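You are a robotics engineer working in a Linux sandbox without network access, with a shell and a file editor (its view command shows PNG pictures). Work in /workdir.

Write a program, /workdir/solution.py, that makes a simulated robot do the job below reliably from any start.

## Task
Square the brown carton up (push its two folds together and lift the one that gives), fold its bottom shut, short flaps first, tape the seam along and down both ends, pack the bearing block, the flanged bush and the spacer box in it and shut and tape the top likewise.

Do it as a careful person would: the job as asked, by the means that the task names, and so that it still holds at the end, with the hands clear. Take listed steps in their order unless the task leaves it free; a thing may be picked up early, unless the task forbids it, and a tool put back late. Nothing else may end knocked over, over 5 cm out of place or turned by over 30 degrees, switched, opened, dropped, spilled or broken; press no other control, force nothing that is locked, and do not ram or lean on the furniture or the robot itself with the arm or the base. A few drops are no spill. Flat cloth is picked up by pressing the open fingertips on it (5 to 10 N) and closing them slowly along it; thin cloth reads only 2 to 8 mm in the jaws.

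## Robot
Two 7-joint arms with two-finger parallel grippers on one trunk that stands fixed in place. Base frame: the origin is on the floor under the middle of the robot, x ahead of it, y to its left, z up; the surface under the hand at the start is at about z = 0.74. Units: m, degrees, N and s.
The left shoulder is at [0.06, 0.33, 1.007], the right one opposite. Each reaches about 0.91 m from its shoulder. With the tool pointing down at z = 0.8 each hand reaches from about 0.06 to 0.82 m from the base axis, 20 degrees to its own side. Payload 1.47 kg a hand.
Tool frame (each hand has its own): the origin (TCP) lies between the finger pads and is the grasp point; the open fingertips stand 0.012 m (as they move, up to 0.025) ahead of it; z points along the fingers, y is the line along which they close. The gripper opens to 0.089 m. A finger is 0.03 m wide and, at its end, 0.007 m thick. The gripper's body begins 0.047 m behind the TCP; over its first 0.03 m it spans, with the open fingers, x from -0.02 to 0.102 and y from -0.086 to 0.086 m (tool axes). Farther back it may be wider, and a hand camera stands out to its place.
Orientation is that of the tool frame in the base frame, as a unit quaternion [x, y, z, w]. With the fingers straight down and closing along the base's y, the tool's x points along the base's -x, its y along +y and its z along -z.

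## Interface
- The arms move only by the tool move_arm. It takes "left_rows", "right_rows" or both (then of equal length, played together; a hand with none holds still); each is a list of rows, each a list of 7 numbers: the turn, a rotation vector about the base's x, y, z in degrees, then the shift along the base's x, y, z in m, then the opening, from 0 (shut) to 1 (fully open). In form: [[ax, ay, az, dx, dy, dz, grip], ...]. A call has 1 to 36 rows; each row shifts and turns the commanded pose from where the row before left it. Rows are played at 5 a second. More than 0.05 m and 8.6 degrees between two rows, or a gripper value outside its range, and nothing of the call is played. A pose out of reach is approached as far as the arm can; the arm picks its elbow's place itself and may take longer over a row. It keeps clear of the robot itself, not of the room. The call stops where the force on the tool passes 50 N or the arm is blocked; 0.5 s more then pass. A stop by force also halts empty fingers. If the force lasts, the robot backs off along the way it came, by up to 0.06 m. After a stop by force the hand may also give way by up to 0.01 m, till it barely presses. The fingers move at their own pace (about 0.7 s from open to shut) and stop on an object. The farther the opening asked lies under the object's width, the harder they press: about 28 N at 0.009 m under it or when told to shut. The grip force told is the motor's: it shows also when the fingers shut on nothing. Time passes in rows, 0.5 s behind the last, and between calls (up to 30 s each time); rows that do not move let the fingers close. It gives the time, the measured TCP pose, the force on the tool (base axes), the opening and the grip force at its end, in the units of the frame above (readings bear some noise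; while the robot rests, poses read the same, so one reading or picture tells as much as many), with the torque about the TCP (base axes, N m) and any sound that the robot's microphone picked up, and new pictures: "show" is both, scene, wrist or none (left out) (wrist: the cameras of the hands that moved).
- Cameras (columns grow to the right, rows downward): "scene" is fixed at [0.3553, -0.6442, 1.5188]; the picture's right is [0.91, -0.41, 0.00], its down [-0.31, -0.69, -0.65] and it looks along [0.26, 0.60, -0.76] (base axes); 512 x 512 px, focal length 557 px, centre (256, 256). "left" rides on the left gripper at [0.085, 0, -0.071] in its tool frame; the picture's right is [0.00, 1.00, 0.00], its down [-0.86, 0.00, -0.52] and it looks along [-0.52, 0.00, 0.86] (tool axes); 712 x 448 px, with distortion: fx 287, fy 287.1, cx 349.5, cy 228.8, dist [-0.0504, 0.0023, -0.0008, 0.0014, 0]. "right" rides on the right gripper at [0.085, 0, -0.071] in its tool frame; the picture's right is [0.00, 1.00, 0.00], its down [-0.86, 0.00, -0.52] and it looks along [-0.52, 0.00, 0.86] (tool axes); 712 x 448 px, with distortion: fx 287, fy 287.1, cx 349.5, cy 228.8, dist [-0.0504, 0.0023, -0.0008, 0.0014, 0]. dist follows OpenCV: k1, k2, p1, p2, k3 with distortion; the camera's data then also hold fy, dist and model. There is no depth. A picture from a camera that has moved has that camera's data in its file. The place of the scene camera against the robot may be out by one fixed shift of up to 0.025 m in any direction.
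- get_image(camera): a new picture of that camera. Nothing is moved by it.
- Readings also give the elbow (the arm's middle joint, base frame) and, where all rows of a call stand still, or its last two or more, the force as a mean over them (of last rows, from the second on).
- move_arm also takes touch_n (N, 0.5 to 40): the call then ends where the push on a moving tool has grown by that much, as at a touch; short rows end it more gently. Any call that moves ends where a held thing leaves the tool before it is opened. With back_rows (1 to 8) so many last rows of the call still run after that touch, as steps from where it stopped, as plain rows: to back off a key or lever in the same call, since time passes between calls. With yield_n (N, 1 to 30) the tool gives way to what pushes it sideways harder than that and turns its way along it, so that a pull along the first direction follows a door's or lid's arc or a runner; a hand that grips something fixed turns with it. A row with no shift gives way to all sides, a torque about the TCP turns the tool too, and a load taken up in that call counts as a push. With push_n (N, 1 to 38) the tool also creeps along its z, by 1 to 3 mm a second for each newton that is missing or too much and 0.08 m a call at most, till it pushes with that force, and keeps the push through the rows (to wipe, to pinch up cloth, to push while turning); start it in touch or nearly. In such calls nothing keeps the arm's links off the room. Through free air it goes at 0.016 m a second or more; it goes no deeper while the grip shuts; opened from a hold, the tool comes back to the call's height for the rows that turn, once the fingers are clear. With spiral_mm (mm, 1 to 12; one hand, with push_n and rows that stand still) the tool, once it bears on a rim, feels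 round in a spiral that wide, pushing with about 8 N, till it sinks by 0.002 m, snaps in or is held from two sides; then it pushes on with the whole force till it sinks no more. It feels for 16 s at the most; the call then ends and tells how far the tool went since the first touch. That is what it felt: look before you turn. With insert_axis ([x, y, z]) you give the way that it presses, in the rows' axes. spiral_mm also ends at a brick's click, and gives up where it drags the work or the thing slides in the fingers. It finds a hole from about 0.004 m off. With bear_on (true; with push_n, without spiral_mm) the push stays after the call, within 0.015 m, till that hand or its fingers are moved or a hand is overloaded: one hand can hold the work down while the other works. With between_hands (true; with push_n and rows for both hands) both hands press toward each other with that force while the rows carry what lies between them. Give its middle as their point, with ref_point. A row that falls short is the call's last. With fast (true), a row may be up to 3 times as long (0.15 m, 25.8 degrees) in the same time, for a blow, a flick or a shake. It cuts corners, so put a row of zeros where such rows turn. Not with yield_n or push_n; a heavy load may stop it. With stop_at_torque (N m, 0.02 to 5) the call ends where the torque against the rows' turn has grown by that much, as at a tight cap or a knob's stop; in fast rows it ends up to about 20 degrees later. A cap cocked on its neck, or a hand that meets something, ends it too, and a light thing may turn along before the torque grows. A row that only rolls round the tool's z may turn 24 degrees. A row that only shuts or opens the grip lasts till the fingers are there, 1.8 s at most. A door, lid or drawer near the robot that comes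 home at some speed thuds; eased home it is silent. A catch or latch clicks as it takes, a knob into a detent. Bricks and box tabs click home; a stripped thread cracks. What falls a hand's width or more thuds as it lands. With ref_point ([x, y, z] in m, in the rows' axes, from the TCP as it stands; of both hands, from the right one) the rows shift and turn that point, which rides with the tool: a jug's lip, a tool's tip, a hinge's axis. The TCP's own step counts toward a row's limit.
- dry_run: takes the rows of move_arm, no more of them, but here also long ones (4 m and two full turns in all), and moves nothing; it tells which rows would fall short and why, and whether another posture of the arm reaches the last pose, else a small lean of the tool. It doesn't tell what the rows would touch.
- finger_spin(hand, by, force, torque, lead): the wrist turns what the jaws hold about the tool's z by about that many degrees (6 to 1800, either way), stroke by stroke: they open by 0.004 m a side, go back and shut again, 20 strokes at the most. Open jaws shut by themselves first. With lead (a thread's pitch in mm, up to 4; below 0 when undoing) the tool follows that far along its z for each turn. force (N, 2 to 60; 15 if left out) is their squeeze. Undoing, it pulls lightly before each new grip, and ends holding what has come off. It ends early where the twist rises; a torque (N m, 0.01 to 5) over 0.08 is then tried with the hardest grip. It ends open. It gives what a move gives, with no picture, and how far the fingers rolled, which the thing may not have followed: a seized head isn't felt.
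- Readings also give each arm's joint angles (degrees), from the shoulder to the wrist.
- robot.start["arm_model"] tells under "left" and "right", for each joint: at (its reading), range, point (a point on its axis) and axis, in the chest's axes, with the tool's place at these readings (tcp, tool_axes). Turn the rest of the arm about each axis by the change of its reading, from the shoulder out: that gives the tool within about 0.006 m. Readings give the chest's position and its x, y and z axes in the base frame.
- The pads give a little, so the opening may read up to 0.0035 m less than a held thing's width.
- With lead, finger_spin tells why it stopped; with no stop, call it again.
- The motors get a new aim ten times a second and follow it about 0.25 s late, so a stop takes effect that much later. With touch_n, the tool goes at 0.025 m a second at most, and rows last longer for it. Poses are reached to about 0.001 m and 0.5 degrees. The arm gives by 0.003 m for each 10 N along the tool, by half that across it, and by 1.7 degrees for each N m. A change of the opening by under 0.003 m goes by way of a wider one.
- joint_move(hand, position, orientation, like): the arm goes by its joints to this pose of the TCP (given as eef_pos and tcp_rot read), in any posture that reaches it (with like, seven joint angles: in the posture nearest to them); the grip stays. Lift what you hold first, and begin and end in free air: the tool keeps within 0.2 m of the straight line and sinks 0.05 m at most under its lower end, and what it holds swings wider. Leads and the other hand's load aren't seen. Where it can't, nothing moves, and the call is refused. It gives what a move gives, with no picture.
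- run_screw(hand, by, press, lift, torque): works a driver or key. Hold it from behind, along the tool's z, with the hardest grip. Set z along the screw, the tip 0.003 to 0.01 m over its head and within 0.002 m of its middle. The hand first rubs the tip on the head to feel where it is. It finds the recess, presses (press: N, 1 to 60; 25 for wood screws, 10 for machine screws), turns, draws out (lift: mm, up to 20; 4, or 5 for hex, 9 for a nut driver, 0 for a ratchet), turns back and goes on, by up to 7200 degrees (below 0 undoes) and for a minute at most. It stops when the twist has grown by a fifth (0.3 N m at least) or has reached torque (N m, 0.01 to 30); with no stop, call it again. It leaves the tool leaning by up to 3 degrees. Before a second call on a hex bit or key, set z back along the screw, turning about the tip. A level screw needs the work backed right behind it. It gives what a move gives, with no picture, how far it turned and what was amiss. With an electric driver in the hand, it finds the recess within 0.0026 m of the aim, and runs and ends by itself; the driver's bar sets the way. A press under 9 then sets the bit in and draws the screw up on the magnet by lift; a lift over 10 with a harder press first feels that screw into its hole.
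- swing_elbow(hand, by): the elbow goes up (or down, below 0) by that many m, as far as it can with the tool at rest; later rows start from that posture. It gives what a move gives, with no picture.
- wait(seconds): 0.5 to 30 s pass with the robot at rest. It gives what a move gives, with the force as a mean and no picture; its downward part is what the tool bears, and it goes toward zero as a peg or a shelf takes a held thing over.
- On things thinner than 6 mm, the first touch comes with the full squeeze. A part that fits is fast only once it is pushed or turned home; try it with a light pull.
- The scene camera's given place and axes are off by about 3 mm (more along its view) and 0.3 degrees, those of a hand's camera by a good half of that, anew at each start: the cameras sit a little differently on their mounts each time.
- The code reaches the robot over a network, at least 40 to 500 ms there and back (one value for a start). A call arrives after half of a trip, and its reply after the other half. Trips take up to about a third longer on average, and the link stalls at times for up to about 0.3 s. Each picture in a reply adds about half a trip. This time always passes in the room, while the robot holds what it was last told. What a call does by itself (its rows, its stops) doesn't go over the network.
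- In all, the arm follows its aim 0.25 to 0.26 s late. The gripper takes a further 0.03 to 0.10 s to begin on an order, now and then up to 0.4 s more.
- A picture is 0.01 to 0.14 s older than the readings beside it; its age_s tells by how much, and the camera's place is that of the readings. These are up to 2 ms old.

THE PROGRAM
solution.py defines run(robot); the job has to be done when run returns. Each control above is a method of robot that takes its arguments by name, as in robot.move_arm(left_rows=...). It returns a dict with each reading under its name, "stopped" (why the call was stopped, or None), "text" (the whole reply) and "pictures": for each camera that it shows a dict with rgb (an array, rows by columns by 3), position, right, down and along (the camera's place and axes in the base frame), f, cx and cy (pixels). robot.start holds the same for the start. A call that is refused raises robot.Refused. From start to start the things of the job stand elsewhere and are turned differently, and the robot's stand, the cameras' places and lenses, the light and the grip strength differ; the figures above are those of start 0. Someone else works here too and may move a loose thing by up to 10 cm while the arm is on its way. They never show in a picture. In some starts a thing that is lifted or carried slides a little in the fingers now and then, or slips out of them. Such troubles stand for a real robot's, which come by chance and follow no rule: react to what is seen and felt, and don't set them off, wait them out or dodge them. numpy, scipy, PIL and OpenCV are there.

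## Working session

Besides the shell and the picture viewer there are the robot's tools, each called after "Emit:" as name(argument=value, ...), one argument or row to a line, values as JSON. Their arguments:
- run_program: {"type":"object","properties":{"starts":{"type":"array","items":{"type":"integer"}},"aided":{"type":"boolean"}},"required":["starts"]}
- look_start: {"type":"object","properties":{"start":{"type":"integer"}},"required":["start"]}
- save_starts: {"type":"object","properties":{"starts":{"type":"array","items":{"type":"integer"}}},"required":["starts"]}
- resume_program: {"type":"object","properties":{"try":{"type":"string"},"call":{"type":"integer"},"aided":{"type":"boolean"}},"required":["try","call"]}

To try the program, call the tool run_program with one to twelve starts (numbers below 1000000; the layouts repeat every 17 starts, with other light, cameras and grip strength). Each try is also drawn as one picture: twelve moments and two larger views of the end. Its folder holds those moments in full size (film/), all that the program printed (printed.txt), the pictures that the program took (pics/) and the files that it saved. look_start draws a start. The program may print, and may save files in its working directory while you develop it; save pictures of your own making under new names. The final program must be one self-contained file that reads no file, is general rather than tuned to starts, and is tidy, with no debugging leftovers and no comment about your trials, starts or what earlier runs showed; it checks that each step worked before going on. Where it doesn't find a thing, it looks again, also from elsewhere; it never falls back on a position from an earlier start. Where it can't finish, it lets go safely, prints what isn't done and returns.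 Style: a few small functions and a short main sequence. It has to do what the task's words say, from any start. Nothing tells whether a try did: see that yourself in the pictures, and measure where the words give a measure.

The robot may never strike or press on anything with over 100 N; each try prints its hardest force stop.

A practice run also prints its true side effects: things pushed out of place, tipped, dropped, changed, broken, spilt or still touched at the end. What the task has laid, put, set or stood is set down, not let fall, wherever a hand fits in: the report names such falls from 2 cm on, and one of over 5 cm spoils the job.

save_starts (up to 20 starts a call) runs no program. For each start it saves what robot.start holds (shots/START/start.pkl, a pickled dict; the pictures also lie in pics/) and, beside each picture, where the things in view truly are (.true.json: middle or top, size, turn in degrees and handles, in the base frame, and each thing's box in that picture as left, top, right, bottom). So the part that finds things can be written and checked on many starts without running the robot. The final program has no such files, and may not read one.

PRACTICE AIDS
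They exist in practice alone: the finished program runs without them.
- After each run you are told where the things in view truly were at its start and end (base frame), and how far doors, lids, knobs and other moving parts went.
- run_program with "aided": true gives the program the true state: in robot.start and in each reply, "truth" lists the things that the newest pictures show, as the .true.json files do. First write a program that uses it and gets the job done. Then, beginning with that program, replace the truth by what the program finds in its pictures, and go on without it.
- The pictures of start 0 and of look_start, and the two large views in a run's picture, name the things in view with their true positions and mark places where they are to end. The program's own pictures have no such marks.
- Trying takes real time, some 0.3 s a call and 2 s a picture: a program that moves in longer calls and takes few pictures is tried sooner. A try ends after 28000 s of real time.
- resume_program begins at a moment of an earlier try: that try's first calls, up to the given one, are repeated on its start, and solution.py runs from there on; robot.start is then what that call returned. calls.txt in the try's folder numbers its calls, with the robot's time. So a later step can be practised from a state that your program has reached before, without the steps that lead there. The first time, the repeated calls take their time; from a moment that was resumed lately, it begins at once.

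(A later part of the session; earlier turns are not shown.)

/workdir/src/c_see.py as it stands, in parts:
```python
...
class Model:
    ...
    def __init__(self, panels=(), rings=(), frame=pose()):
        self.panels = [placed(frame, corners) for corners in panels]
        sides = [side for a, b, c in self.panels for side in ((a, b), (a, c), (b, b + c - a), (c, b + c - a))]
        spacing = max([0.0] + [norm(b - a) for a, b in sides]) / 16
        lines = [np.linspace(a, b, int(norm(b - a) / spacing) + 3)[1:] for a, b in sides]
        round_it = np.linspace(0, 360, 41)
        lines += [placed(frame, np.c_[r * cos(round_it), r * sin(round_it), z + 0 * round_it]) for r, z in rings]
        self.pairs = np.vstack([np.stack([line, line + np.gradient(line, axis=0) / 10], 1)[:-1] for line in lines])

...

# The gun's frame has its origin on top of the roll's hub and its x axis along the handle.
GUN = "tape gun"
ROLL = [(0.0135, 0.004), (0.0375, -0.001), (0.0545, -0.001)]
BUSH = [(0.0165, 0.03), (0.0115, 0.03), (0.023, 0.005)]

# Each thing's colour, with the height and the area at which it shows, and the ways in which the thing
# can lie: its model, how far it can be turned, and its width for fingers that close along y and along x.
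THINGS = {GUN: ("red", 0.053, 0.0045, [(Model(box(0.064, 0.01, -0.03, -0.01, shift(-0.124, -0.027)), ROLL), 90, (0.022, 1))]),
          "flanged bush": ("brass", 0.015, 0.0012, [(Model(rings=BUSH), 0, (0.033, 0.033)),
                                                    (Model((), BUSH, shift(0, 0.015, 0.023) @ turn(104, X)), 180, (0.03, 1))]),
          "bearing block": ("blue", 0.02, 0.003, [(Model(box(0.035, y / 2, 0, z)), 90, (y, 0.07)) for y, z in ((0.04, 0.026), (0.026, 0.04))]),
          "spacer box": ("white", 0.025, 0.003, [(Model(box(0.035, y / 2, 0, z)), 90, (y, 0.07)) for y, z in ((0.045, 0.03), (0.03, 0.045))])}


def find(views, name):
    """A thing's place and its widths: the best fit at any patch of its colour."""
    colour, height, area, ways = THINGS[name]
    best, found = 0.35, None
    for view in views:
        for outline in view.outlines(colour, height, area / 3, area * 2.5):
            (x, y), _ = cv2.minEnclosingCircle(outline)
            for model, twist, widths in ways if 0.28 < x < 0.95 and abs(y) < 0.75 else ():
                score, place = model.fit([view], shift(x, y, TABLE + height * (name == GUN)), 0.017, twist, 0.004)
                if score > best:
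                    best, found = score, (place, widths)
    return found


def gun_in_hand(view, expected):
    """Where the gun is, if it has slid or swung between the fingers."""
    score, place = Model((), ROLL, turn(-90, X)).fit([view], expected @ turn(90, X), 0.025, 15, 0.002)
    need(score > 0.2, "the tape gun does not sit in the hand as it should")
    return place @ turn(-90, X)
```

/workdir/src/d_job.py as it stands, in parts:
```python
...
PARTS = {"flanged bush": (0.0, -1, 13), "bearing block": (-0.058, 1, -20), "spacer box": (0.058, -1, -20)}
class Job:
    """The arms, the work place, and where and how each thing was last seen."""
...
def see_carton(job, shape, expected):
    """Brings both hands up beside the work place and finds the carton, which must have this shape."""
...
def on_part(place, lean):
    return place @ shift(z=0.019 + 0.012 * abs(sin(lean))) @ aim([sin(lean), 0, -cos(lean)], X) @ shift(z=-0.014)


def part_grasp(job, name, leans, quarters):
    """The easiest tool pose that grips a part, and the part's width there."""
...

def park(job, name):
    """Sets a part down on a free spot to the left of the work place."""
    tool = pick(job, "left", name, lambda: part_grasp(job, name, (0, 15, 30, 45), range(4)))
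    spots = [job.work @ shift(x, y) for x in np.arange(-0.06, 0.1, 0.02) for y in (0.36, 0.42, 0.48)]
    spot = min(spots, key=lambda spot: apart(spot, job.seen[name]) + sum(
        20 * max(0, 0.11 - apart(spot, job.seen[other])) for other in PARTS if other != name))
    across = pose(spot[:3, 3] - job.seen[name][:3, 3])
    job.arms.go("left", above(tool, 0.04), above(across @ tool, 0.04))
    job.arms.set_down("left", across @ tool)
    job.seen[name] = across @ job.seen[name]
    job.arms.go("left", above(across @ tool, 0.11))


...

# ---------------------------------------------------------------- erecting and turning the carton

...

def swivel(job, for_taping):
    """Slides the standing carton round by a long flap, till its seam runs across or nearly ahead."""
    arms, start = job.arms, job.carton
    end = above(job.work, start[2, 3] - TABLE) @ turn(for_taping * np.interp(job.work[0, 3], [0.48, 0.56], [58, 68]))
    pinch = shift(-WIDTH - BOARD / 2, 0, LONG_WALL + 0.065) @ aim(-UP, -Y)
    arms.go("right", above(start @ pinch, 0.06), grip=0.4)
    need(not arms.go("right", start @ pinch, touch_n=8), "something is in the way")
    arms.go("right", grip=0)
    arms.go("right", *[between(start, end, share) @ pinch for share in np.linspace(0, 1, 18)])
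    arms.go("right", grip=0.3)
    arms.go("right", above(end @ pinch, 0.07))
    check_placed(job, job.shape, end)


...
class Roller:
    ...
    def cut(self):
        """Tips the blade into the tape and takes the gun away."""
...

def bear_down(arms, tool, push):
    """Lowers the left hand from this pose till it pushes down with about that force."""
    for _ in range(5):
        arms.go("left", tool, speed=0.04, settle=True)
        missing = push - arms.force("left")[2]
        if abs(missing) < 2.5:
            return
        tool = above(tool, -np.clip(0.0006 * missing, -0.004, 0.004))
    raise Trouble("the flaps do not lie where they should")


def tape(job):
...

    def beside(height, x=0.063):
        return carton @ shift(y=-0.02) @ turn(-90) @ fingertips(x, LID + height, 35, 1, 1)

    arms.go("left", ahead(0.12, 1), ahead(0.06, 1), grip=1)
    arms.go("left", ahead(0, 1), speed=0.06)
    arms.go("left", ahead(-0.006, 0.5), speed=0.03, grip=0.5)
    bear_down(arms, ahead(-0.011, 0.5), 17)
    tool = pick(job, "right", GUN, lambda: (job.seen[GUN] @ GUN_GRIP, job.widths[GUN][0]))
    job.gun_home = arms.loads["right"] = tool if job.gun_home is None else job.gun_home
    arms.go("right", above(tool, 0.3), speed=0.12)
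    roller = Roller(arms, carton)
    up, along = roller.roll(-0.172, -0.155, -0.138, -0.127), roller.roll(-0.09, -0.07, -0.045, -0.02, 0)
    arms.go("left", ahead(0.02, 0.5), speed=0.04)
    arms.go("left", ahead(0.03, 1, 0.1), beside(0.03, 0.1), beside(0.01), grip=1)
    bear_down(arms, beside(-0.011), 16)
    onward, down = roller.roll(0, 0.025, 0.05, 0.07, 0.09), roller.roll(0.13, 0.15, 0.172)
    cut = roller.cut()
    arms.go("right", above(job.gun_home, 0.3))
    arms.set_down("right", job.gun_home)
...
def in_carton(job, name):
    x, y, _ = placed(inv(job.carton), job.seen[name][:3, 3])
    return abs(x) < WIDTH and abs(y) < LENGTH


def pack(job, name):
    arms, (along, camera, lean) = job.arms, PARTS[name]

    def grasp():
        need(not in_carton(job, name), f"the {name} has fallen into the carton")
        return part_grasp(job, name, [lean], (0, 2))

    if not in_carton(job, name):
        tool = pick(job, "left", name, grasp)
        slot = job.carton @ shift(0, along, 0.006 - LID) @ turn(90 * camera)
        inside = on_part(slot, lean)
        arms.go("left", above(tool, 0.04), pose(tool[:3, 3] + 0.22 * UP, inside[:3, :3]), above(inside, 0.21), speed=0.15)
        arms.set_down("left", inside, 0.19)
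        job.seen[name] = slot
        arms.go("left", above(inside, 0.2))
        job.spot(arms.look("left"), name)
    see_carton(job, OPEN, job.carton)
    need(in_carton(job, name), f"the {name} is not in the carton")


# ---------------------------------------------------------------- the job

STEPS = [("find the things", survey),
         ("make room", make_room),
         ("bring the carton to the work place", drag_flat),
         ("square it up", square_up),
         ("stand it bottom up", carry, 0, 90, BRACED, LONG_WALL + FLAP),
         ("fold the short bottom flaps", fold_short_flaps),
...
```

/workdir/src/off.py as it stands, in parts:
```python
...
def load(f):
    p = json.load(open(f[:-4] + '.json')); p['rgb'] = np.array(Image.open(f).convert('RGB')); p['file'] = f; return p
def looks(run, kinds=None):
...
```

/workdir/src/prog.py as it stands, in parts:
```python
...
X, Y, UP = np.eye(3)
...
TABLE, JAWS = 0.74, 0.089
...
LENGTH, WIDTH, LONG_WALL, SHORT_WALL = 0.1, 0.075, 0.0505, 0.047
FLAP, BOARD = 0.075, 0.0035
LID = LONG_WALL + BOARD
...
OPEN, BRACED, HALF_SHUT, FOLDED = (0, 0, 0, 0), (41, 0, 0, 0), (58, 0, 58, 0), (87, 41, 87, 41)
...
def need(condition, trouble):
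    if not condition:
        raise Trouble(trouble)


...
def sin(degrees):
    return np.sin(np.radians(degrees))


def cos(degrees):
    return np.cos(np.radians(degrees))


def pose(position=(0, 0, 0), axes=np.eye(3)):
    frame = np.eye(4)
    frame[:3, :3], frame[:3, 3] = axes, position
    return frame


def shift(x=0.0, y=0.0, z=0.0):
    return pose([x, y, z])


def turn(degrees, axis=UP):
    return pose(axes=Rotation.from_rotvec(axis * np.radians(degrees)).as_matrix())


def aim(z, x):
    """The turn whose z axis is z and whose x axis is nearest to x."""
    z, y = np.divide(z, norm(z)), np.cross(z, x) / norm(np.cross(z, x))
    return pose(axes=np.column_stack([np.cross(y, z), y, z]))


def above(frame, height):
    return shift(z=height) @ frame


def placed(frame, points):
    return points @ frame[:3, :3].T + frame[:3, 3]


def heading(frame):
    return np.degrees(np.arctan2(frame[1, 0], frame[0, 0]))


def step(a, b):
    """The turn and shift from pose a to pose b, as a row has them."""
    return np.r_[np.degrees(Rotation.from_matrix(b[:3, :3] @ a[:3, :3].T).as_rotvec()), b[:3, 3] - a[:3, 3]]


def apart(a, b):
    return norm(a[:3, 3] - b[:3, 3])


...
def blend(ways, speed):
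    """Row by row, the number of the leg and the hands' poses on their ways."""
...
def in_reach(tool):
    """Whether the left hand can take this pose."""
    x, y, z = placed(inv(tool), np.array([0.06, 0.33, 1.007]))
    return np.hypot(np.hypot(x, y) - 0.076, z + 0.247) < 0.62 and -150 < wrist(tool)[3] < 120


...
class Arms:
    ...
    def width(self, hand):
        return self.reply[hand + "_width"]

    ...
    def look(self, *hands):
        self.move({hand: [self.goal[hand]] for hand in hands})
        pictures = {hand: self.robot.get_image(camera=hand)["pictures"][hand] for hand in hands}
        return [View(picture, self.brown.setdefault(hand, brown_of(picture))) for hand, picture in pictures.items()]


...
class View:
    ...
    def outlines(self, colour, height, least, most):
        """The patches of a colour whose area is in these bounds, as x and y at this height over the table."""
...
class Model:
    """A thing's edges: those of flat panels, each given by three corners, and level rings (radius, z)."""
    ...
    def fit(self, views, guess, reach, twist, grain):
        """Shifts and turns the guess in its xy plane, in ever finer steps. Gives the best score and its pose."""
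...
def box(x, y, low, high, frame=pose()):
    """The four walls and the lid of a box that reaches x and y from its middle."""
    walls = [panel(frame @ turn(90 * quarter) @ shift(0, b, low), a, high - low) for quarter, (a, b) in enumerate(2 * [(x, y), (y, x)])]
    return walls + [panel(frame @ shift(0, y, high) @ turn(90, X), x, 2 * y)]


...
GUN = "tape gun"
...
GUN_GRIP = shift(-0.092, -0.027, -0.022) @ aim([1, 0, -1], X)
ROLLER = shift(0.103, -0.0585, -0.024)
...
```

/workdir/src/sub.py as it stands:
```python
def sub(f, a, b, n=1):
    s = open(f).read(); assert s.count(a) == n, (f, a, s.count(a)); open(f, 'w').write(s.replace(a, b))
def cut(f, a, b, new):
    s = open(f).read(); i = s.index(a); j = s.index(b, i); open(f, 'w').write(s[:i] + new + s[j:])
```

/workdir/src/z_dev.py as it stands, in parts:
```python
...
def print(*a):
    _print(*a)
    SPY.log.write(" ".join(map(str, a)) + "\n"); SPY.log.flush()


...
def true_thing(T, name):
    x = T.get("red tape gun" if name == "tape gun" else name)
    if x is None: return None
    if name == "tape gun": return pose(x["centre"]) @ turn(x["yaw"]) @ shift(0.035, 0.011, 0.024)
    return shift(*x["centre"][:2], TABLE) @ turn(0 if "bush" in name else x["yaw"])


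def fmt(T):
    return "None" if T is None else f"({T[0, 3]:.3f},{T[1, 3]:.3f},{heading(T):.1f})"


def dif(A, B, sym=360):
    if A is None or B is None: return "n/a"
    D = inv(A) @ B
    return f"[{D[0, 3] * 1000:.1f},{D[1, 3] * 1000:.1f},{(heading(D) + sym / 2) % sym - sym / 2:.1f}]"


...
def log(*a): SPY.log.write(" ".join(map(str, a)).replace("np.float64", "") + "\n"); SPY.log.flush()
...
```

View /workdir/v/a.png

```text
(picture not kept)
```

```bash
cd /workdir; ls runs | tail -3; grep -h "left the tool" runs/0{35,36,40,42}*/log.txt | grep " STOP$" | sed 's/ J=[^ ]*//g; s/ e=[^ ]*//g; s/ F=[^ ]*//g; s/the held.*//' | cut -c1-190; grep -h -B1 "tape:7[0-9]* .*left the tool.* STOP$" runs/0{36,40,42}*/log.txt | grep -v "left the tool" | sed 's/ J=[^ ]*//g; s/ e=[^ ]*//g; s/ F=[^ ]*//g' | cut -c1-160
```

```text
042_start30
042_start31
042_start33
231 t=457 move_ pack:663/pack_part:656 |l p=[0.464,0.359,0.874] w=0.2 STOP row 8 (left hand): 
134 t=303 move_ tape:632/__init__:558 |l p=[0.43,0.04,0.949] w=42.5 |r p=[0.506,-0.499,1.071] w=0.0 STOP row 2 (right hand): 
143 t=294 move_ tape:764 |l p=[0.465,0.032,0.949] w=44.3 |r p=[0.478,-0.593,0.989] w=0.1 heard thud STOP row 11 (right hand): 
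12 t=27 move_ make_room:521/park:511 |l p=[0.569,0.36,0.814] w=0.1/16.9 STOP row 5 (left hand): 
158 t=322 move_ tape:765 |l p=[0.502,0.031,0.949] w=45.2/2.5 |r p=[0.662,-0.541,0.923] w=0.0/20.6 STOP row 8 (right hand): 
36 t=62 move_ make_room:521/park:511 |l p=[0.655,0.248,0.813] w=0.0/22.9 STOP row 8 (left hand): 
285 t=602 move_ pack:804 |l p=[0.556,0.071,0.992] w=0.0/16.1 heard thud STOP row 24 (left hand): 
25 t=40 move_ make_room:526/park:516 |l p=[0.732,0.359,0.818] w=0.2/18.4 STOP row 8 (left hand): 
38 t=65 move_ make_room:526/park:516 |l p=[0.622,0.334,0.813] w=0.1/23.1 STOP row 8 (left hand): 
51 t=85 move_ park:517/set_down:204 |l p=[0.618,0.517,0.802] w=0.2/22.4 STOP row 1 (left hand): 
179 t=352 move_ tape:770 |l p=[0.491,0.065,0.949] w=45.6/2.2 |r p=[0.503,-0.373,0.948] w=0.0/23.1 STOP row 9 (right hand): 
142 t=292 move_ tape:762/pick:480 |l p=[0.464,0.033,0.946] w=45.1 |r p=[0.476,-0.592,0.772] w=22.0
--
157 t=320 move_ tape:763/pick:481 |l p=[0.501,0.032,0.946] w=45.6/3.6 |r p=[0.66,-0.539,0.771] w=22.1/27.5
--
178 t=350 move_ tape:768/pick:486 |l p=[0.49,0.066,0.946] w=46.3/4.4 |r p=[0.502,-0.374,0.772] w=22.0/27.9
```

```bash
cd /workdir/src; cat > t7.py <<'EOF'
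from off import *
import os
lay = {}
for d in sorted(glob.glob('/workdir/runs/03[56]*') + glob.glob('/workdir/runs/04[02]*')):
    k = int(d.split('start')[-1]) % 17
    if not os.path.exists(d + '/looks.pkl'): continue
    T = {}
    for L in pickle.load(open(d + '/looks.pkl', 'rb'))[::-1]: T.update(L['truth'])
    m = re.search(r'work \(([-\d.]+),([-\d.]+)', open(d + '/log.txt').read())
    if m and 'leaflet' in T: lay[k] = (T, shift(float(m[1]), float(m[2]), TABLE))
pickle.dump(lay, open('lay.pkl', 'wb'))
a = np.arange(0, 360, 30)
P = np.vstack([np.c_[0.0545 * cos(a), 0.0545 * sin(a), z + 0 * a] for z in (0, -0.053)] + [[[0.118, y, z] for y in (-0.07, -0.03) for z in (0.003, -0.053)]])
def clear(T, work, top, lift):
    gun = true_thing(T, GUN); tool = gun @ GUN_GRIP
    carton = above(work, LID if top else LONG_WALL + FLAP) @ turn(np.interp(work[0, 3], [0.48, 0.56], [58, 68]))
    end = carton @ pose([0, -0.13, 0.085]) @ aim(-X, -UP) @ inv(ROLLER) @ GUN_GRIP
    lf = T['leaflet']; F = pose(lf['centre']) @ turn(lf['yaw'] + 90)
    w, dpt, h = lf['size']
    res = []
    for _, (t,) in blend([[above(tool, lift), end]], 0.1):
        p = placed(t @ inv(GUN_GRIP), P); q = placed(inv(F), p); c = placed(inv(carton), p)
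        front = -(q[:, 0] + dpt / 2 - (q[:, 2] + h / 2) * 0.36)
        res.append([p[:, 2].min() - TABLE, np.maximum.reduce([front, abs(q[:, 1]) - w / 2, q[:, 2] - h / 2]).min(), (abs(c) - [0.08, 0.104, 0.06 if top else 0.125]).max(1).min()])
    return (np.min(res, 0) * 1000).round()
print(lay[0][0]['leaflet'])
for k, (T, work) in sorted(lay.items()):
    print(k, fmt(true_thing(T, GUN)), work[0, 3], T['leaflet']['centre'][:2], *[clear(T, work, top, l) for l in (0.3, 0.07) for top in (0, 1)])
EOF
python3 t7.py
```

```text
{'name': 'leaflet', 'centre': [0.864, -0.205, 0.873], 'size': [0.42, 0.193, 0.265], 'yaw': -86.0, 'tilt': 0, 'foot_top_z': [0.74, 1.005], 't': 22.4, 'n': 8}
0 (0.629,-0.549,33.0) 0.56 [0.864, -0.205] [179.  54.  14.] [118.  39.  14.] [75. 13. 14.] [61.  1. 14.]
1 (0.820,-0.452,24.0) 0.594 [0.974, -0.097] [179.  57.  14.] [118.  48.  14.] [75. 13. 14.] [60.  7. 14.]
3 (0.752,-0.524,-8.0) 0.56 [0.993, -0.181] [177. 114.  14.] [117. 108.  14.] [73. 66. 14.] [54. 60. 14.]
4 (0.701,-0.490,-10.0) 0.56 [0.902, -0.055] [177. 119.  14.] [117.  93.  14.] [73. 83. 14.] [53. 70. 14.]
5 (0.667,-0.389,10.0) 0.56 [0.969, -0.07] [178. 150.  14.] [118. 137.  14.] [75. 98. 14.] [58. 90. 14.]
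6 (0.717,-0.539,10.0) 0.609 [1.019, -0.22] [178. 150.  14.] [118. 138.  14.] [74. 98. 14.] [58. 90. 14.]
7 (0.576,-0.351,31.0) 0.56 [0.879, -0.087] [179.  76.  14.] [118.  61.  14.] [76. 36. 14.] [61. 23. 14.]
8 (0.682,-0.572,-11.0) 0.56 [0.944, -0.23] [177. 119.  14.] [117.  93.  14.] [ 73. 119.  14.] [53. 93. 14.]
9 (0.598,-0.350,-3.0) 0.56 [0.877, 0.019] [177.  99.  14.] [118.  73.  14.] [74. 99. 14.] [55. 73. 14.]
10 (0.547,-0.527,27.0) 0.527 [0.838, -0.066] [179.  94.  14.] [118.  68.  14.] [75. 75. 14.] [61. 60. 14.]
11 (0.657,-0.348,5.0) 0.56 [0.92, -0.112] [178.  94.  14.] [118.  83.  14.] [75. 38. 14.] [57. 31. 14.]
12 (0.755,-0.384,18.0) 0.56 [0.931, 0.044] [178.  54.  14.] [118.  37.  14.] [76. 37. 14.] [59. 26. 14.]
13 (0.684,-0.520,-12.0) 0.56 [1.001, -0.2] [177. 200.  14.] [117. 187.  14.] [ 73. 147.  14.] [ 53. 140.  14.]
14 (0.598,-0.505,-11.0) 0.56 [0.888, -0.222] [177. 102.  14.] [117.  76.  14.] [73. 84. 14.] [53. 71. 14.]
15 (0.570,-0.427,32.0) 0.489 [0.782, -0.051] [179.  48.  15.] [119.  34.  15.] [77. 16. 15.] [62.  2. 15.]
16 (0.667,-0.539,10.0) 0.56 [0.969, -0.22] [178. 150.  14.] [118. 137.  14.] [74. 98. 14.] [58. 90. 14.]
```

```bash
cd /workdir/src; sed -i 's|blend(\[\[above(tool, lift), end\]\], 0.1)|blend([[above(tool, lift), pose(tool[:3, 3] + lift * UP) @ turn(-30) @ pose(axes=GUN_GRIP[:3, :3]), end]], 0.1)|; s|for l in (0.3, 0.07)|for l in (0.05,)|; /^print(lay/d' t7.py; python3 t7.py | awk '{print $1, $(NF-7), $(NF-6), $(NF-5), $(NF-4), $(NF-3), $(NF-2), $(NF-1), $NF}' | sed 's/ [^ ]*\] \[/ [/' | paste - - -
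cat > t8.py <<'EOF'
from off import *
HANDLE = box(0.064, 0.01, -0.03, -0.01, shift(-0.124, -0.027))
def standing(roll):
    return Model(box(0.064, 0.011, -0.039, -0.009, shift(-0.124, -0.027)), [(0.0545, -0.001), (0.0545, -0.049)], turn(-6.4, Y) @ turn(90, X) @ shift(0.124, 0.027, 0.024))
M = standing(90)
for L in list(looks('042_start26', ['tape gun']))[:9]:
    v = L['pics'][-1]
    for o in v.outlines('red', 0.03, 0.0005, 0.02):
        (x, y), _ = cv2.minEnclosingCircle(o)
        s, p = M.fit([v], shift(x, y, TABLE + 0.018), 0.017, 180, 0.004)
        print(L['n'], round(cv2.contourArea(o), 4), round(x, 3), round(y, 3), round(float(s), 2), fmt(p), L['truth']['red tape gun']['handles'])
EOF
time python3 t8.py
```

```text
0 [0.864, [26. 60. 14.] [26. 45. 14.]	1 [0.974, [32. 71. 14.] [32. 63. 14.]	3 [0.993, [47. 91. 14.] [38. 83. 14.]
4 [ 48. 107. 14.] [38. 92. 14.]	5 [ 40. 134. [ 38. 125. 14.]	6 [ 40. 132. [ 38. 125. 14.]
7 [0.879, [27. 73. 14.] [27. 62. 14.]	8 [ 48. 119. 14.] [38. 93. 14.]	9 [0.877, [45. 99. 14.] [38. 73. 14.]
10 [0.838, [30. 94. 14.] [30. 68. 14.]	11 [0.92, [42. 66. 14.] [38. 58. 14.]	12 [0.931, [36. 56. 14.] [36. 44. 14.]
13 [ 48. 168. [ 38. 161. 14.]	14 [ 48. 102. 14.] [38. 76. 14.]	15 [0.782, [27. 64. 15.] [27. 49. 15.]
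16 [ 40. 131. [ 38. 124. 14.]		
5 0.003 0.469 -0.375 0.22 (0.470,-0.376,176.8) [[0.467, -0.372, 0.769]]
5 0.004 0.6 -0.356 0.19 (0.579,-0.364,-98.0) [[0.467, -0.372, 0.769]]
175 0.0025 0.476 -0.373 0.19 (0.476,-0.368,-3.2) [[0.467, -0.372, 0.769]]
175 0.0049 0.605 -0.35 0.14 (0.608,-0.346,-97.0) [[0.467, -0.372, 0.769]]
197 0.0033 0.466 -0.426 0.33 (0.457,-0.429,-8.1) [[0.453, -0.428, 0.758]]
200 0.004 0.456 -0.429 0.4 (0.459,-0.429,-8.1) [[0.453, -0.428, 0.758]]
203 0.0033 0.455 -0.433 0.42 (0.459,-0.430,-8.1) [[0.453, -0.428, 0.758]]
206 0.004 0.457 -0.427 0.41 (0.458,-0.429,-8.5) [[0.453, -0.428, 0.758]]
209 0.0016 0.435 -0.42 0.15 (0.441,-0.424,-7.7) [[0.453, -0.428, 0.758]]Traceback (most recent call last):
  File "/workdir/src/t8.py", line 11, in <module>
    print(L['n'], round(cv2.contourArea(o), 4), round(x, 3), round(y, 3), round(float(s), 2), fmt(p), L['truth']['red tape gun']['handles'])
                                                                                                      ~~~~~~~~~~^^^^^^^^^^^^^^^^
KeyError: 'red tape gun'

real	0m4.570s
user	0m4.623s
sys	0m0.153s
```

```bash
cd /workdir/src; python3 - <<'EOF'
from sub import *
cut('c_see.py', '# The gun\'s frame has', 'def gun_in_hand', '''# The gun's frame has its origin on top of the roll's hub and its x axis along the handle.
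GUN = "tape gun"
HANDLE = shift(-0.124, -0.027, -0.024)
ROLL = [(0.0135, 0.004), (0.0375, -0.001), (0.0545, -0.001)]
BUSH = [(0.0165, 0.03), (0.0115, 0.03), (0.023, 0.005)]


def gun_on_edge(height, pitch, roll):
    frame = shift(z=height) @ turn(-pitch, Y) @ turn(roll, X) @ inv(HANDLE)
    return Model(box(0.064, 0.011, -0.015, 0.015, HANDLE), [(0.0545, -0.001), (0.0545, -0.049)], frame), 180, None


def brick(width, height):
    return Model(box(0.035, width / 2, 0, height)), 90, (width, 0.07)


# Each thing's colour, with the height and the area at which it shows, and the ways in which the thing
# can lie: its model, how far it can be turned, and its width for fingers that close along y and along x.
THINGS = {GUN: ("red", 0.05, 0.0045, [(Model(box(0.064, 0.01, -0.006, 0.014, HANDLE), ROLL, shift(z=0.053)), 90, None),
                                      gun_on_edge(0.018, 6.4, 90), gun_on_edge(0.034, 21.7, -90)]),
          "flanged bush": ("brass", 0.015, 0.0012, [(Model(rings=BUSH), 0, (0.033, 0.033)),
                                                    (Model((), BUSH, shift(0, 0.015, 0.023) @ turn(104, X)), 180, (0.03, 1))]),
          "bearing block": ("blue", 0.02, 0.003, [brick(0.04, 0.026), brick(0.026, 0.04)]),
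          "spacer box": ("white", 0.025, 0.003, [brick(0.045, 0.03), brick(0.03, 0.045)])}


def find(views, name):
    """A thing's place and its widths: the best fit at any patch of its colour."""
    colour, height, area, ways = THINGS[name]
    best, found = 0.35, None
    for view in views:
        for outline in view.outlines(colour, height, area / 3, area * 2.5):
            (x, y), _ = cv2.minEnclosingCircle(outline)
            for model, twist, widths in ways if 0.28 < x < 0.95 and abs(y) < 0.75 else ():
                score, place = model.fit([view], shift(x, y, TABLE), 0.017, twist, 0.004)
                if score > best:
                    best, found = score, (place @ model.frame if name == GUN else place, widths)
    return found


''')
sub('c_see.py', '        self.panels = [placed(frame, corners) for corners in panels]', '        self.frame, self.panels = frame, [placed(frame, corners) for corners in panels]')
sub('c_see.py', 'need(score > 0.2, "the tape gun', 'need(score > 0.15, "the tape gun')

cut('d_job.py', 'def park(', '# ---------------------------------------------------------------- erecting', '''def handy(job, name, place):
    """Whether a part that lies there is out of the carton's way and can be gripped for packing."""
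    x, y, _ = step(job.work, place)[3:]
    lifted = [above(on_part(place @ turn(yaw), PARTS[name][2]), 0.16) for yaw in (0, 180)]
    return x < 0.1 and y > 0.32 and any(map(in_reach, lifted))


def park(job, name):
    """Sets a part down on a free spot to the left of the work place."""
    tool = pick(job, "left", name, lambda: part_grasp(job, name, (0, 15, 30, 45), range(4)))
    place = job.seen[name]
    held = inv(place) @ tool

    def cost(spot):
        crowding = sum(max(0, 0.11 - apart(spot, job.seen[other])) for other in PARTS if other != name)
        fit = handy(job, name, shift(0.015) @ spot) and in_reach(above(spot @ held, 0.11))
        return apart(spot, place) + abs(step(spot, place)[2]) / 1000 + 20 * crowding + 10 * (not fit)

    spot = min((job.work @ shift(x, y) @ turn(heading(place) + yaw) for x in np.linspace(-0.06, 0.08, 8)
                for y in (0.36, 0.42, 0.48) for yaw in range(-90, 91, 30)), key=cost)
    job.arms.go("left", above(tool, 0.04), above(spot @ held, 0.04))
    job.seen[name] = spot
    job.arms.set_down("left", spot @ held)
    job.arms.go("left", above(spot @ held, 0.11))


def make_room(job):
    for name in sorted(PARTS, key=lambda name: -job.seen[name][1, 3]):
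        if not handy(job, name, job.seen[name]):
            park(job, name)


''')
sub('d_job.py', '''    job.seen[name] = spot
    job.arms.set_down("left", spot @ held)
''', '''    job.arms.set_down("left", spot @ held)
    job.seen[name] = spot
''')
sub('d_job.py', 'def swivel(job, for_taping):', 'def swivel(job, for_taping, aside=0.0):')
sub('d_job.py', 'end = above(job.work, start[2, 3] - TABLE) @ turn', 'end = job.work @ shift(0, -aside, start[2, 3] - TABLE) @ turn')
sub('d_job.py', '''def bear_down(''', '''def gun_grasp(job):
    """The tool pose that grips the gun, and the handle's width. A gun that stands on edge is laid flat first."""
    gun = job.seen[GUN]
    if gun[2, 2] < 0.5:
        hub = shift(*gun[:2, 3], TABLE) @ aim(UP, np.cross(UP, gun[:3, 2]))
        way = [hub @ shift(0, y, z) @ aim(-UP, X) for y, z in ((-0.04, 0.2), (-0.04, 0.1), (0.055, 0.135), (0.055, 0.2))]
        job.arms.go("right", *way[:2], grip=0)
        job.arms.go("right", *way[2:], speed=0.04)
        job.seen[GUN] = hub @ shift(0, 0.11, 0.053)
    return job.seen[GUN] @ GUN_GRIP, 0.022


def bear_down(''')
sub('d_job.py', 'lambda: (job.seen[GUN] @ GUN_GRIP, job.widths[GUN][0]))', 'lambda: gun_grasp(job))')
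sub('d_job.py', '''    arms.go("right", above(tool, 0.3), speed=0.12)
''', '''    arms.go("right", above(tool, 0.055), above(tool, 0.055) @ turn(-30 - heading(job.seen[GUN]), tool[2, :3]), speed=0.12)
''')
cut('d_job.py', 'def pack(', '# ---------------------------------------------------------------- the job', '''def pack(job, name):
    arms, (along, camera, lean) = job.arms, PARTS[name]

    def grasp():
        need(handy(job, name, job.seen[name]), f"the {name} has strayed")
        return part_grasp(job, name, [lean], (0, 2))

    if not in_carton(job, name):
        if not handy(job, name, job.seen[name]):
            swivel(job, False, aside=0.12)
            park(job, name)
            swivel(job, False)
        tool = pick(job, "left", name, grasp)
        slot = job.carton @ shift(0, along, 0.006 - LID) @ turn(90 * camera)
        inside = on_part(slot, lean)
        turned = pose(tool[:3, 3], inside[:3, :3])
        arms.go("left", above(tool, 0.04), above(turned, 0.06), above(turned, 0.21), above(inside, 0.21), speed=0.15)
        need(not arms.go("left", above(inside, 0.04), touch_n=8), "something is in the way")
        arms.set_down("left", inside, 0.04)
        job.seen[name] = slot
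        arms.go("left", above(inside, 0.2))
        job.spot(arms.look("left"), name)
    see_carton(job, OPEN, job.carton)
    need(in_carton(job, name), f"the {name} is not in the carton")


''')
EOF
cat > t8.py <<'EOF'
from off import *
for L in list(looks('042_start26', ['tape gun']))[:9]:
    r = find(L['pics'], GUN); print(L['n'], r and (fmt(r[0]), r[0][2, 2:].round(2), r[0][2, 1].round(2)), end='; ')
print()
for run in sorted(glob.glob('/workdir/runs/042*')):
    run = run.split('/')[-1]
    if run.endswith('26'): continue
    print(run[-2:], *[dif(true_thing(L['truth'], GUN), (find(L['pics'], GUN) or [None])[0]) + dif(true_thing(L['truth'], GUN), L['got'] and L['got'][0]) for L in list(looks(run, [GUN]))[1:2]], end='; ')
print()
lay = pickle.load(open('lay.pkl', 'rb'))
class A:
    def go(s, *a, **k): pass
    set_down = go
def pick(job, hand, name, grasp): return grasp()[0]
for k, (T, work) in sorted(lay.items()):
    job = Job.__new__(Job); job.arms, job.work = A(), work
    job.seen = {n: true_thing(T, n) for n in PARTS}; job.widths = {n: THINGS[n][3][0][2] for n in PARTS}
    make_room(job)
    ok = [in_reach(above(pose(part_grasp(job, n, [PARTS[n][2]], (0, 2))[0][:3, 3], on_part(turn(90 * PARTS[n][1]), PARTS[n][2])[:3, :3]), 0.21)) and handy(job, n, job.seen[n]) for n in PARTS]
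    print(k, *[fmt(job.seen[n]) for n in PARTS], all(ok), round(min(apart(job.seen[a], job.seen[b]) for a in PARTS for b in PARTS if a < b), 2))
EOF
python3 t8.py
```

```text
5 ('(0.597,-0.351,-3.2)', array([1.  , 0.79]), np.float64(0.0)); 175 ('(0.597,-0.351,-2.8)', array([1.  , 0.79]), np.float64(0.0)); 197 None; 200 ('(0.575,-0.469,-8.1)', array([0. , 0.8]), np.float64(0.99)); 203 ('(0.574,-0.471,-8.1)', array([0. , 0.8]), np.float64(0.99)); 206 ('(0.573,-0.470,-8.5)', array([0. , 0.8]), np.float64(0.99)); 209 None; 212 None; 232 None; 
17 [3.6,0.5,0.5][3.8,0.6,0.5]; 19 [4.3,1.0,-0.2][4.1,1.1,-0.2]; 20 [2.9,-1.6,0.3][3.1,-1.5,0.3]; 22 [1.6,-4.0,-0.5][1.8,-3.9,-0.5]; 24 [2.0,1.9,0.3][1.7,1.4,0.2]; 25 [-0.2,-0.4,0.3][-0.4,-0.4,0.2]; 28 [1.4,-1.5,-0.7][1.2,-1.4,-0.7]; 29 [2.7,-1.9,-0.6][3.0,-1.8,-0.6]; 30 [1.3,0.2,0.2][1.5,0.3,0.2]; 31 [2.2,-1.2,-0.5][2.5,-1.1,-0.5]; 33 [3.8,0.8,-0.1][4.1,0.8,-0.1]; Traceback (most recent call last):
  File "/workdir/src/t8.py", line 18, in <module>
    make_room(job)
    ~~~~~~~~~^^^^^
  File "<string>", line 550, in make_room
  File "<string>", line 530, in park
  File "<string>", line 490, in pick
AttributeError: 'A' object has no attribute 'goal'
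```

```bash
cd /workdir && ls && wc -l src/* && cat src/a_geo.py src/b_arms.py
```

```text
__pycache__
dev
pics
runs
shots
solution.py
src
start0
v
   131 src/a_geo.py
    84 src/b_arms.py
   205 src/c_see.py
    11 src/chk.py
   491 src/d_job.py
    33 src/k.py
   470 src/lay.pkl
    19 src/mk.py
    37 src/off.py
   869 src/prog.py
     4 src/sub.py
     7 src/t1.py
     8 src/t2.py
    21 src/t3.py
    22 src/t4.py
    11 src/t5.py
    14 src/t6.py
    27 src/t7.py
    20 src/t8.py
    15 src/x1.py
    10 src/x2.py
   182 src/z_dev.py
  2691 total
"""Erects the brown carton, tapes its bottom, packs three parts in it and tapes its top."""
import re
from contextlib import suppress
from functools import lru_cache

import cv2
import numpy as np
from numpy.linalg import inv, norm
from scipy.spatial.transform import Rotation

X, Y, UP = np.eye(3)
SIDE = {"left": 1, "right": -1}
TABLE, JAWS = 0.74, 0.089
ELBOW_UP, ELBOW_OUT = [25, 10, -15, 110, 10, 60, 0], [100, -65, -100, 130, -15, 20, -125]

# The carton: half its inner length and width, half the height of its long and short walls.
LENGTH, WIDTH, LONG_WALL, SHORT_WALL = 0.1, 0.075, 0.0505, 0.047
FLAP, BOARD = 0.075, 0.0035
LID = LONG_WALL + BOARD

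# Its shapes. Standing, they are the angles by which the upper flaps are folded in: short, long, short, long.
FLAT, LYING, ON_END, TAPED = "flat", "lying", "on end", "taped"
OPEN, BRACED, HALF_SHUT, FOLDED = (0, 0, 0, 0), (41, 0, 0, 0), (58, 0, 58, 0), (87, 41, 87, 41)


class Trouble(Exception):
    """A step did not work."""


def need(condition, trouble):
    if not condition:
        raise Trouble(trouble)


# ---------------------------------------------------------------- geometry

def sin(degrees):
    return np.sin(np.radians(degrees))


def cos(degrees):
    return np.cos(np.radians(degrees))


def pose(position=(0, 0, 0), axes=np.eye(3)):
    frame = np.eye(4)
    frame[:3, :3], frame[:3, 3] = axes, position
    return frame


def shift(x=0.0, y=0.0, z=0.0):
    return pose([x, y, z])


def turn(degrees, axis=UP):
    return pose(axes=Rotation.from_rotvec(axis * np.radians(degrees)).as_matrix())


def aim(z, x):
    """The turn whose z axis is z and whose x axis is nearest to x."""
    z, y = np.divide(z, norm(z)), np.cross(z, x) / norm(np.cross(z, x))
    return pose(axes=np.column_stack([np.cross(y, z), y, z]))


def above(frame, height):
    return shift(z=height) @ frame


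def placed(frame, points):
    return points @ frame[:3, :3].T + frame[:3, 3]


def heading(frame):
    return np.degrees(np.arctan2(frame[1, 0], frame[0, 0]))


def step(a, b):
    """The turn and shift from pose a to pose b, as a row has them."""
    return np.r_[np.degrees(Rotation.from_matrix(b[:3, :3] @ a[:3, :3].T).as_rotvec()), b[:3, 3] - a[:3, 3]]


def apart(a, b):
    return norm(a[:3, 3] - b[:3, 3])


def between(a, b, share):
    """A level pose part of the way from a to b."""
    return pose(step(a, b)[3:] * share) @ a @ turn(step(a, b)[2] * share)


def wrist(tool):
    """A tool pose as lean, roll and position; blending these never winds the wrist up."""
    axis = np.cross(-UP, tool[:3, 2])
    lean = axis * np.arccos(np.clip(-tool[2, 2], -1, 1)) / max(norm(axis), 1e-9)
    return np.r_[np.degrees(lean), heading(Rotation.from_rotvec(-lean).as_matrix() @ tool[:3, :3]), tool[:3, 3]]


def from_wrist(values):
    return pose(values[4:], Rotation.from_rotvec(np.radians(values[:3])).as_matrix()) @ turn(values[3]) @ aim(-UP, X)


def blend(ways, speed):
    """Row by row, the number of the leg and the hands' poses on their ways."""
    points = np.array([[wrist(tool) for tool in poses] for poses in zip(*ways)])
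    for leg, (start, end) in enumerate(zip(points, points[1:])):
        count = max(max(norm(c[4:]) * 5 / speed, (norm(c[:3]) + abs(c[3])) / 8.5) for c in end - start)
        for values in np.linspace(start, end, int(count) + 2)[1:]:
            yield leg, list(map(from_wrist, values))


def fingertips(y, z, lean, camera, grip):
    """The tool, leaning towards +y, with one edge of its fingertips at (0, y, z).

    The edge is that on the camera's side, which is towards +y (camera = 1) or -y (camera = -1).
    """
    ahead = np.interp(grip, [0, 0.5, 0.65, 0.8, 1], [0.0245, 0.0237, 0.0216, 0.0185, 0.0126])
    return shift(0, y, z) @ aim([0, -sin(lean), -cos(lean)], camera * Y) @ shift(-0.015, 0, -ahead)


def watching(eye, target):
    """The tool pose that has the hand's camera at eye, looking at target."""
    along = np.subtract(target, eye)
    return pose(eye) @ aim(along, np.cross(along, X)) @ inv(shift(0.085, 0, -0.071) @ aim([-0.517, 0, 0.856], Y))


def in_reach(tool):
    """Whether the left hand can take this pose."""
    x, y, z = placed(inv(tool), np.array([0.06, 0.33, 1.007]))
    return np.hypot(np.hypot(x, y) - 0.076, z + 0.247) < 0.62 and -150 < wrist(tool)[3] < 120


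# ---------------------------------------------------------------- moving

class Arms:
    """Moves the hands through poses and keeps the newest readings."""

    def __init__(self, robot):
        self.robot, self.reply, self.heard = robot, robot.start, []
        self.goal = {hand: self.at(hand) for hand in SIDE}
        self.grip = dict.fromkeys(SIDE, 1.0)
        self.brown = {}
        self.loads = {}  # for each hand that carries something, the tool pose that puts it back

    def at(self, hand):
        return pose(self.reply[hand + "_eef_pos"], Rotation.from_quat(self.reply[hand + "_tcp_rot"]).as_matrix())

    def force(self, hand):
        return np.array(self.reply.get(hand + "_mean force", self.reply[hand + "_force"]))

    def width(self, hand):
        return self.reply[hand + "_width"]

    def move(self, ways, speed=0.2, grip=None, settle=False, **options):
        """Takes each hand in ways through its list of poses, the hands in step. Tells whether a touch ended it."""
        if grip is not None:
            self.grip.update(dict.fromkeys(ways, float(grip)))
        path = list(blend([[self.goal[hand], *way] for hand, way in ways.items()], speed))
        path += path[-1:] * (3 if settle else 0)
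        idle = {hand: [self.goal[hand]] for hand in SIDE if hand not in ways}
        while path:
            count = len(path) if len(path) <= 36 else 32
            why = self.play(list(ways), [poses for _, poses in path[:count]], options)
            if why:
                self.move(idle, 0.04)  # a stop takes the push off the other hand too
                leg = path[int(re.search(r"row (\d+)", why)[1]) - 1][0] + ("out of reach" in why)
                return "as was asked" in why or self.move({hand: ways[hand][leg:] for hand in ways}, speed, None, settle, **options)
            path = path[count:]
        return False

    def play(self, hands, path, options):
        """Plays the path in one call. Tells why it ended early, if that was harmless."""
        rows = {hand + "_rows": [] for hand in hands}
        for poses in path:
            for hand, tool in zip(hands, poses):
                rows[hand + "_rows"].append(step(self.goal[hand], tool).tolist() + [self.grip[hand]])
                self.goal[hand] = tool
        reply = self.reply = self.robot.move_arm(**rows, **options)
        self.heard += reply["text"].partition("heard: ")[2].partition("\n")[0].split(", ")
        why = reply["stopped"] or "".join(re.findall("hand out of reach.*", reply["text"]))
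        if why:
            self.reply = self.robot.wait(seconds=0.5)
            self.goal.update({hand: self.at(hand) for hand in (SIDE if reply["stopped"] else hands)})
            lost = [self.loads.pop(hand) for hand in list(self.loads) if f"({hand} hand): the held thing left" in why]
            need(not lost, "a thing slipped out of the fingers")
            need(re.search("as was asked|left the tool|out of reach", why), why)
        return why

    def go(self, hand, *poses, **how):
        return self.move({hand: poses or [self.goal[hand]]}, **how)

    def both(self, place, values, **how):
        """Moves both hands through place(side, value) for each of the values."""
        return self.move({hand: [place(side, value) for value in values] for hand, side in SIDE.items()}, **how)

    def reposture(self, hand, tool, posture=ELBOW_UP):
        """Goes to a pose in free air with the arm in about this posture."""
        self.reply = self.robot.joint_move(hand=hand, position=tool[:3, 3].tolist(), like=posture,
                                           orientation=Rotation.from_matrix(tool[:3, :3]).as_quat().tolist())
        self.goal[hand] = self.at(hand) if self.reply["stopped"] else tool
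        need(not self.reply["stopped"], self.reply["stopped"])

    def set_down(self, hand, tool, start=0.03):
        """Lowers the hand's load by feel from this height over the tool pose, and lets go once it stands."""
        self.go(hand, above(tool, start), speed=0.15)
        self.go(hand, above(tool, -0.01), speed=0.02, touch_n=3)
        need(apart(self.at(hand), tool) < 0.045, "something is in the way")
        del self.loads[hand]
        self.go(hand, grip=max(0.05, self.width(hand) + 0.005) / JAWS)  # any wider, the knuckles jam in the carton

    def look(self, *hands):
        self.move({hand: [self.goal[hand]] for hand in hands})
        pictures = {hand: self.robot.get_image(camera=hand)["pictures"][hand] for hand in hands}
        return [View(picture, self.brown.setdefault(hand, brown_of(picture))) for hand, picture in pictures.items()]
```

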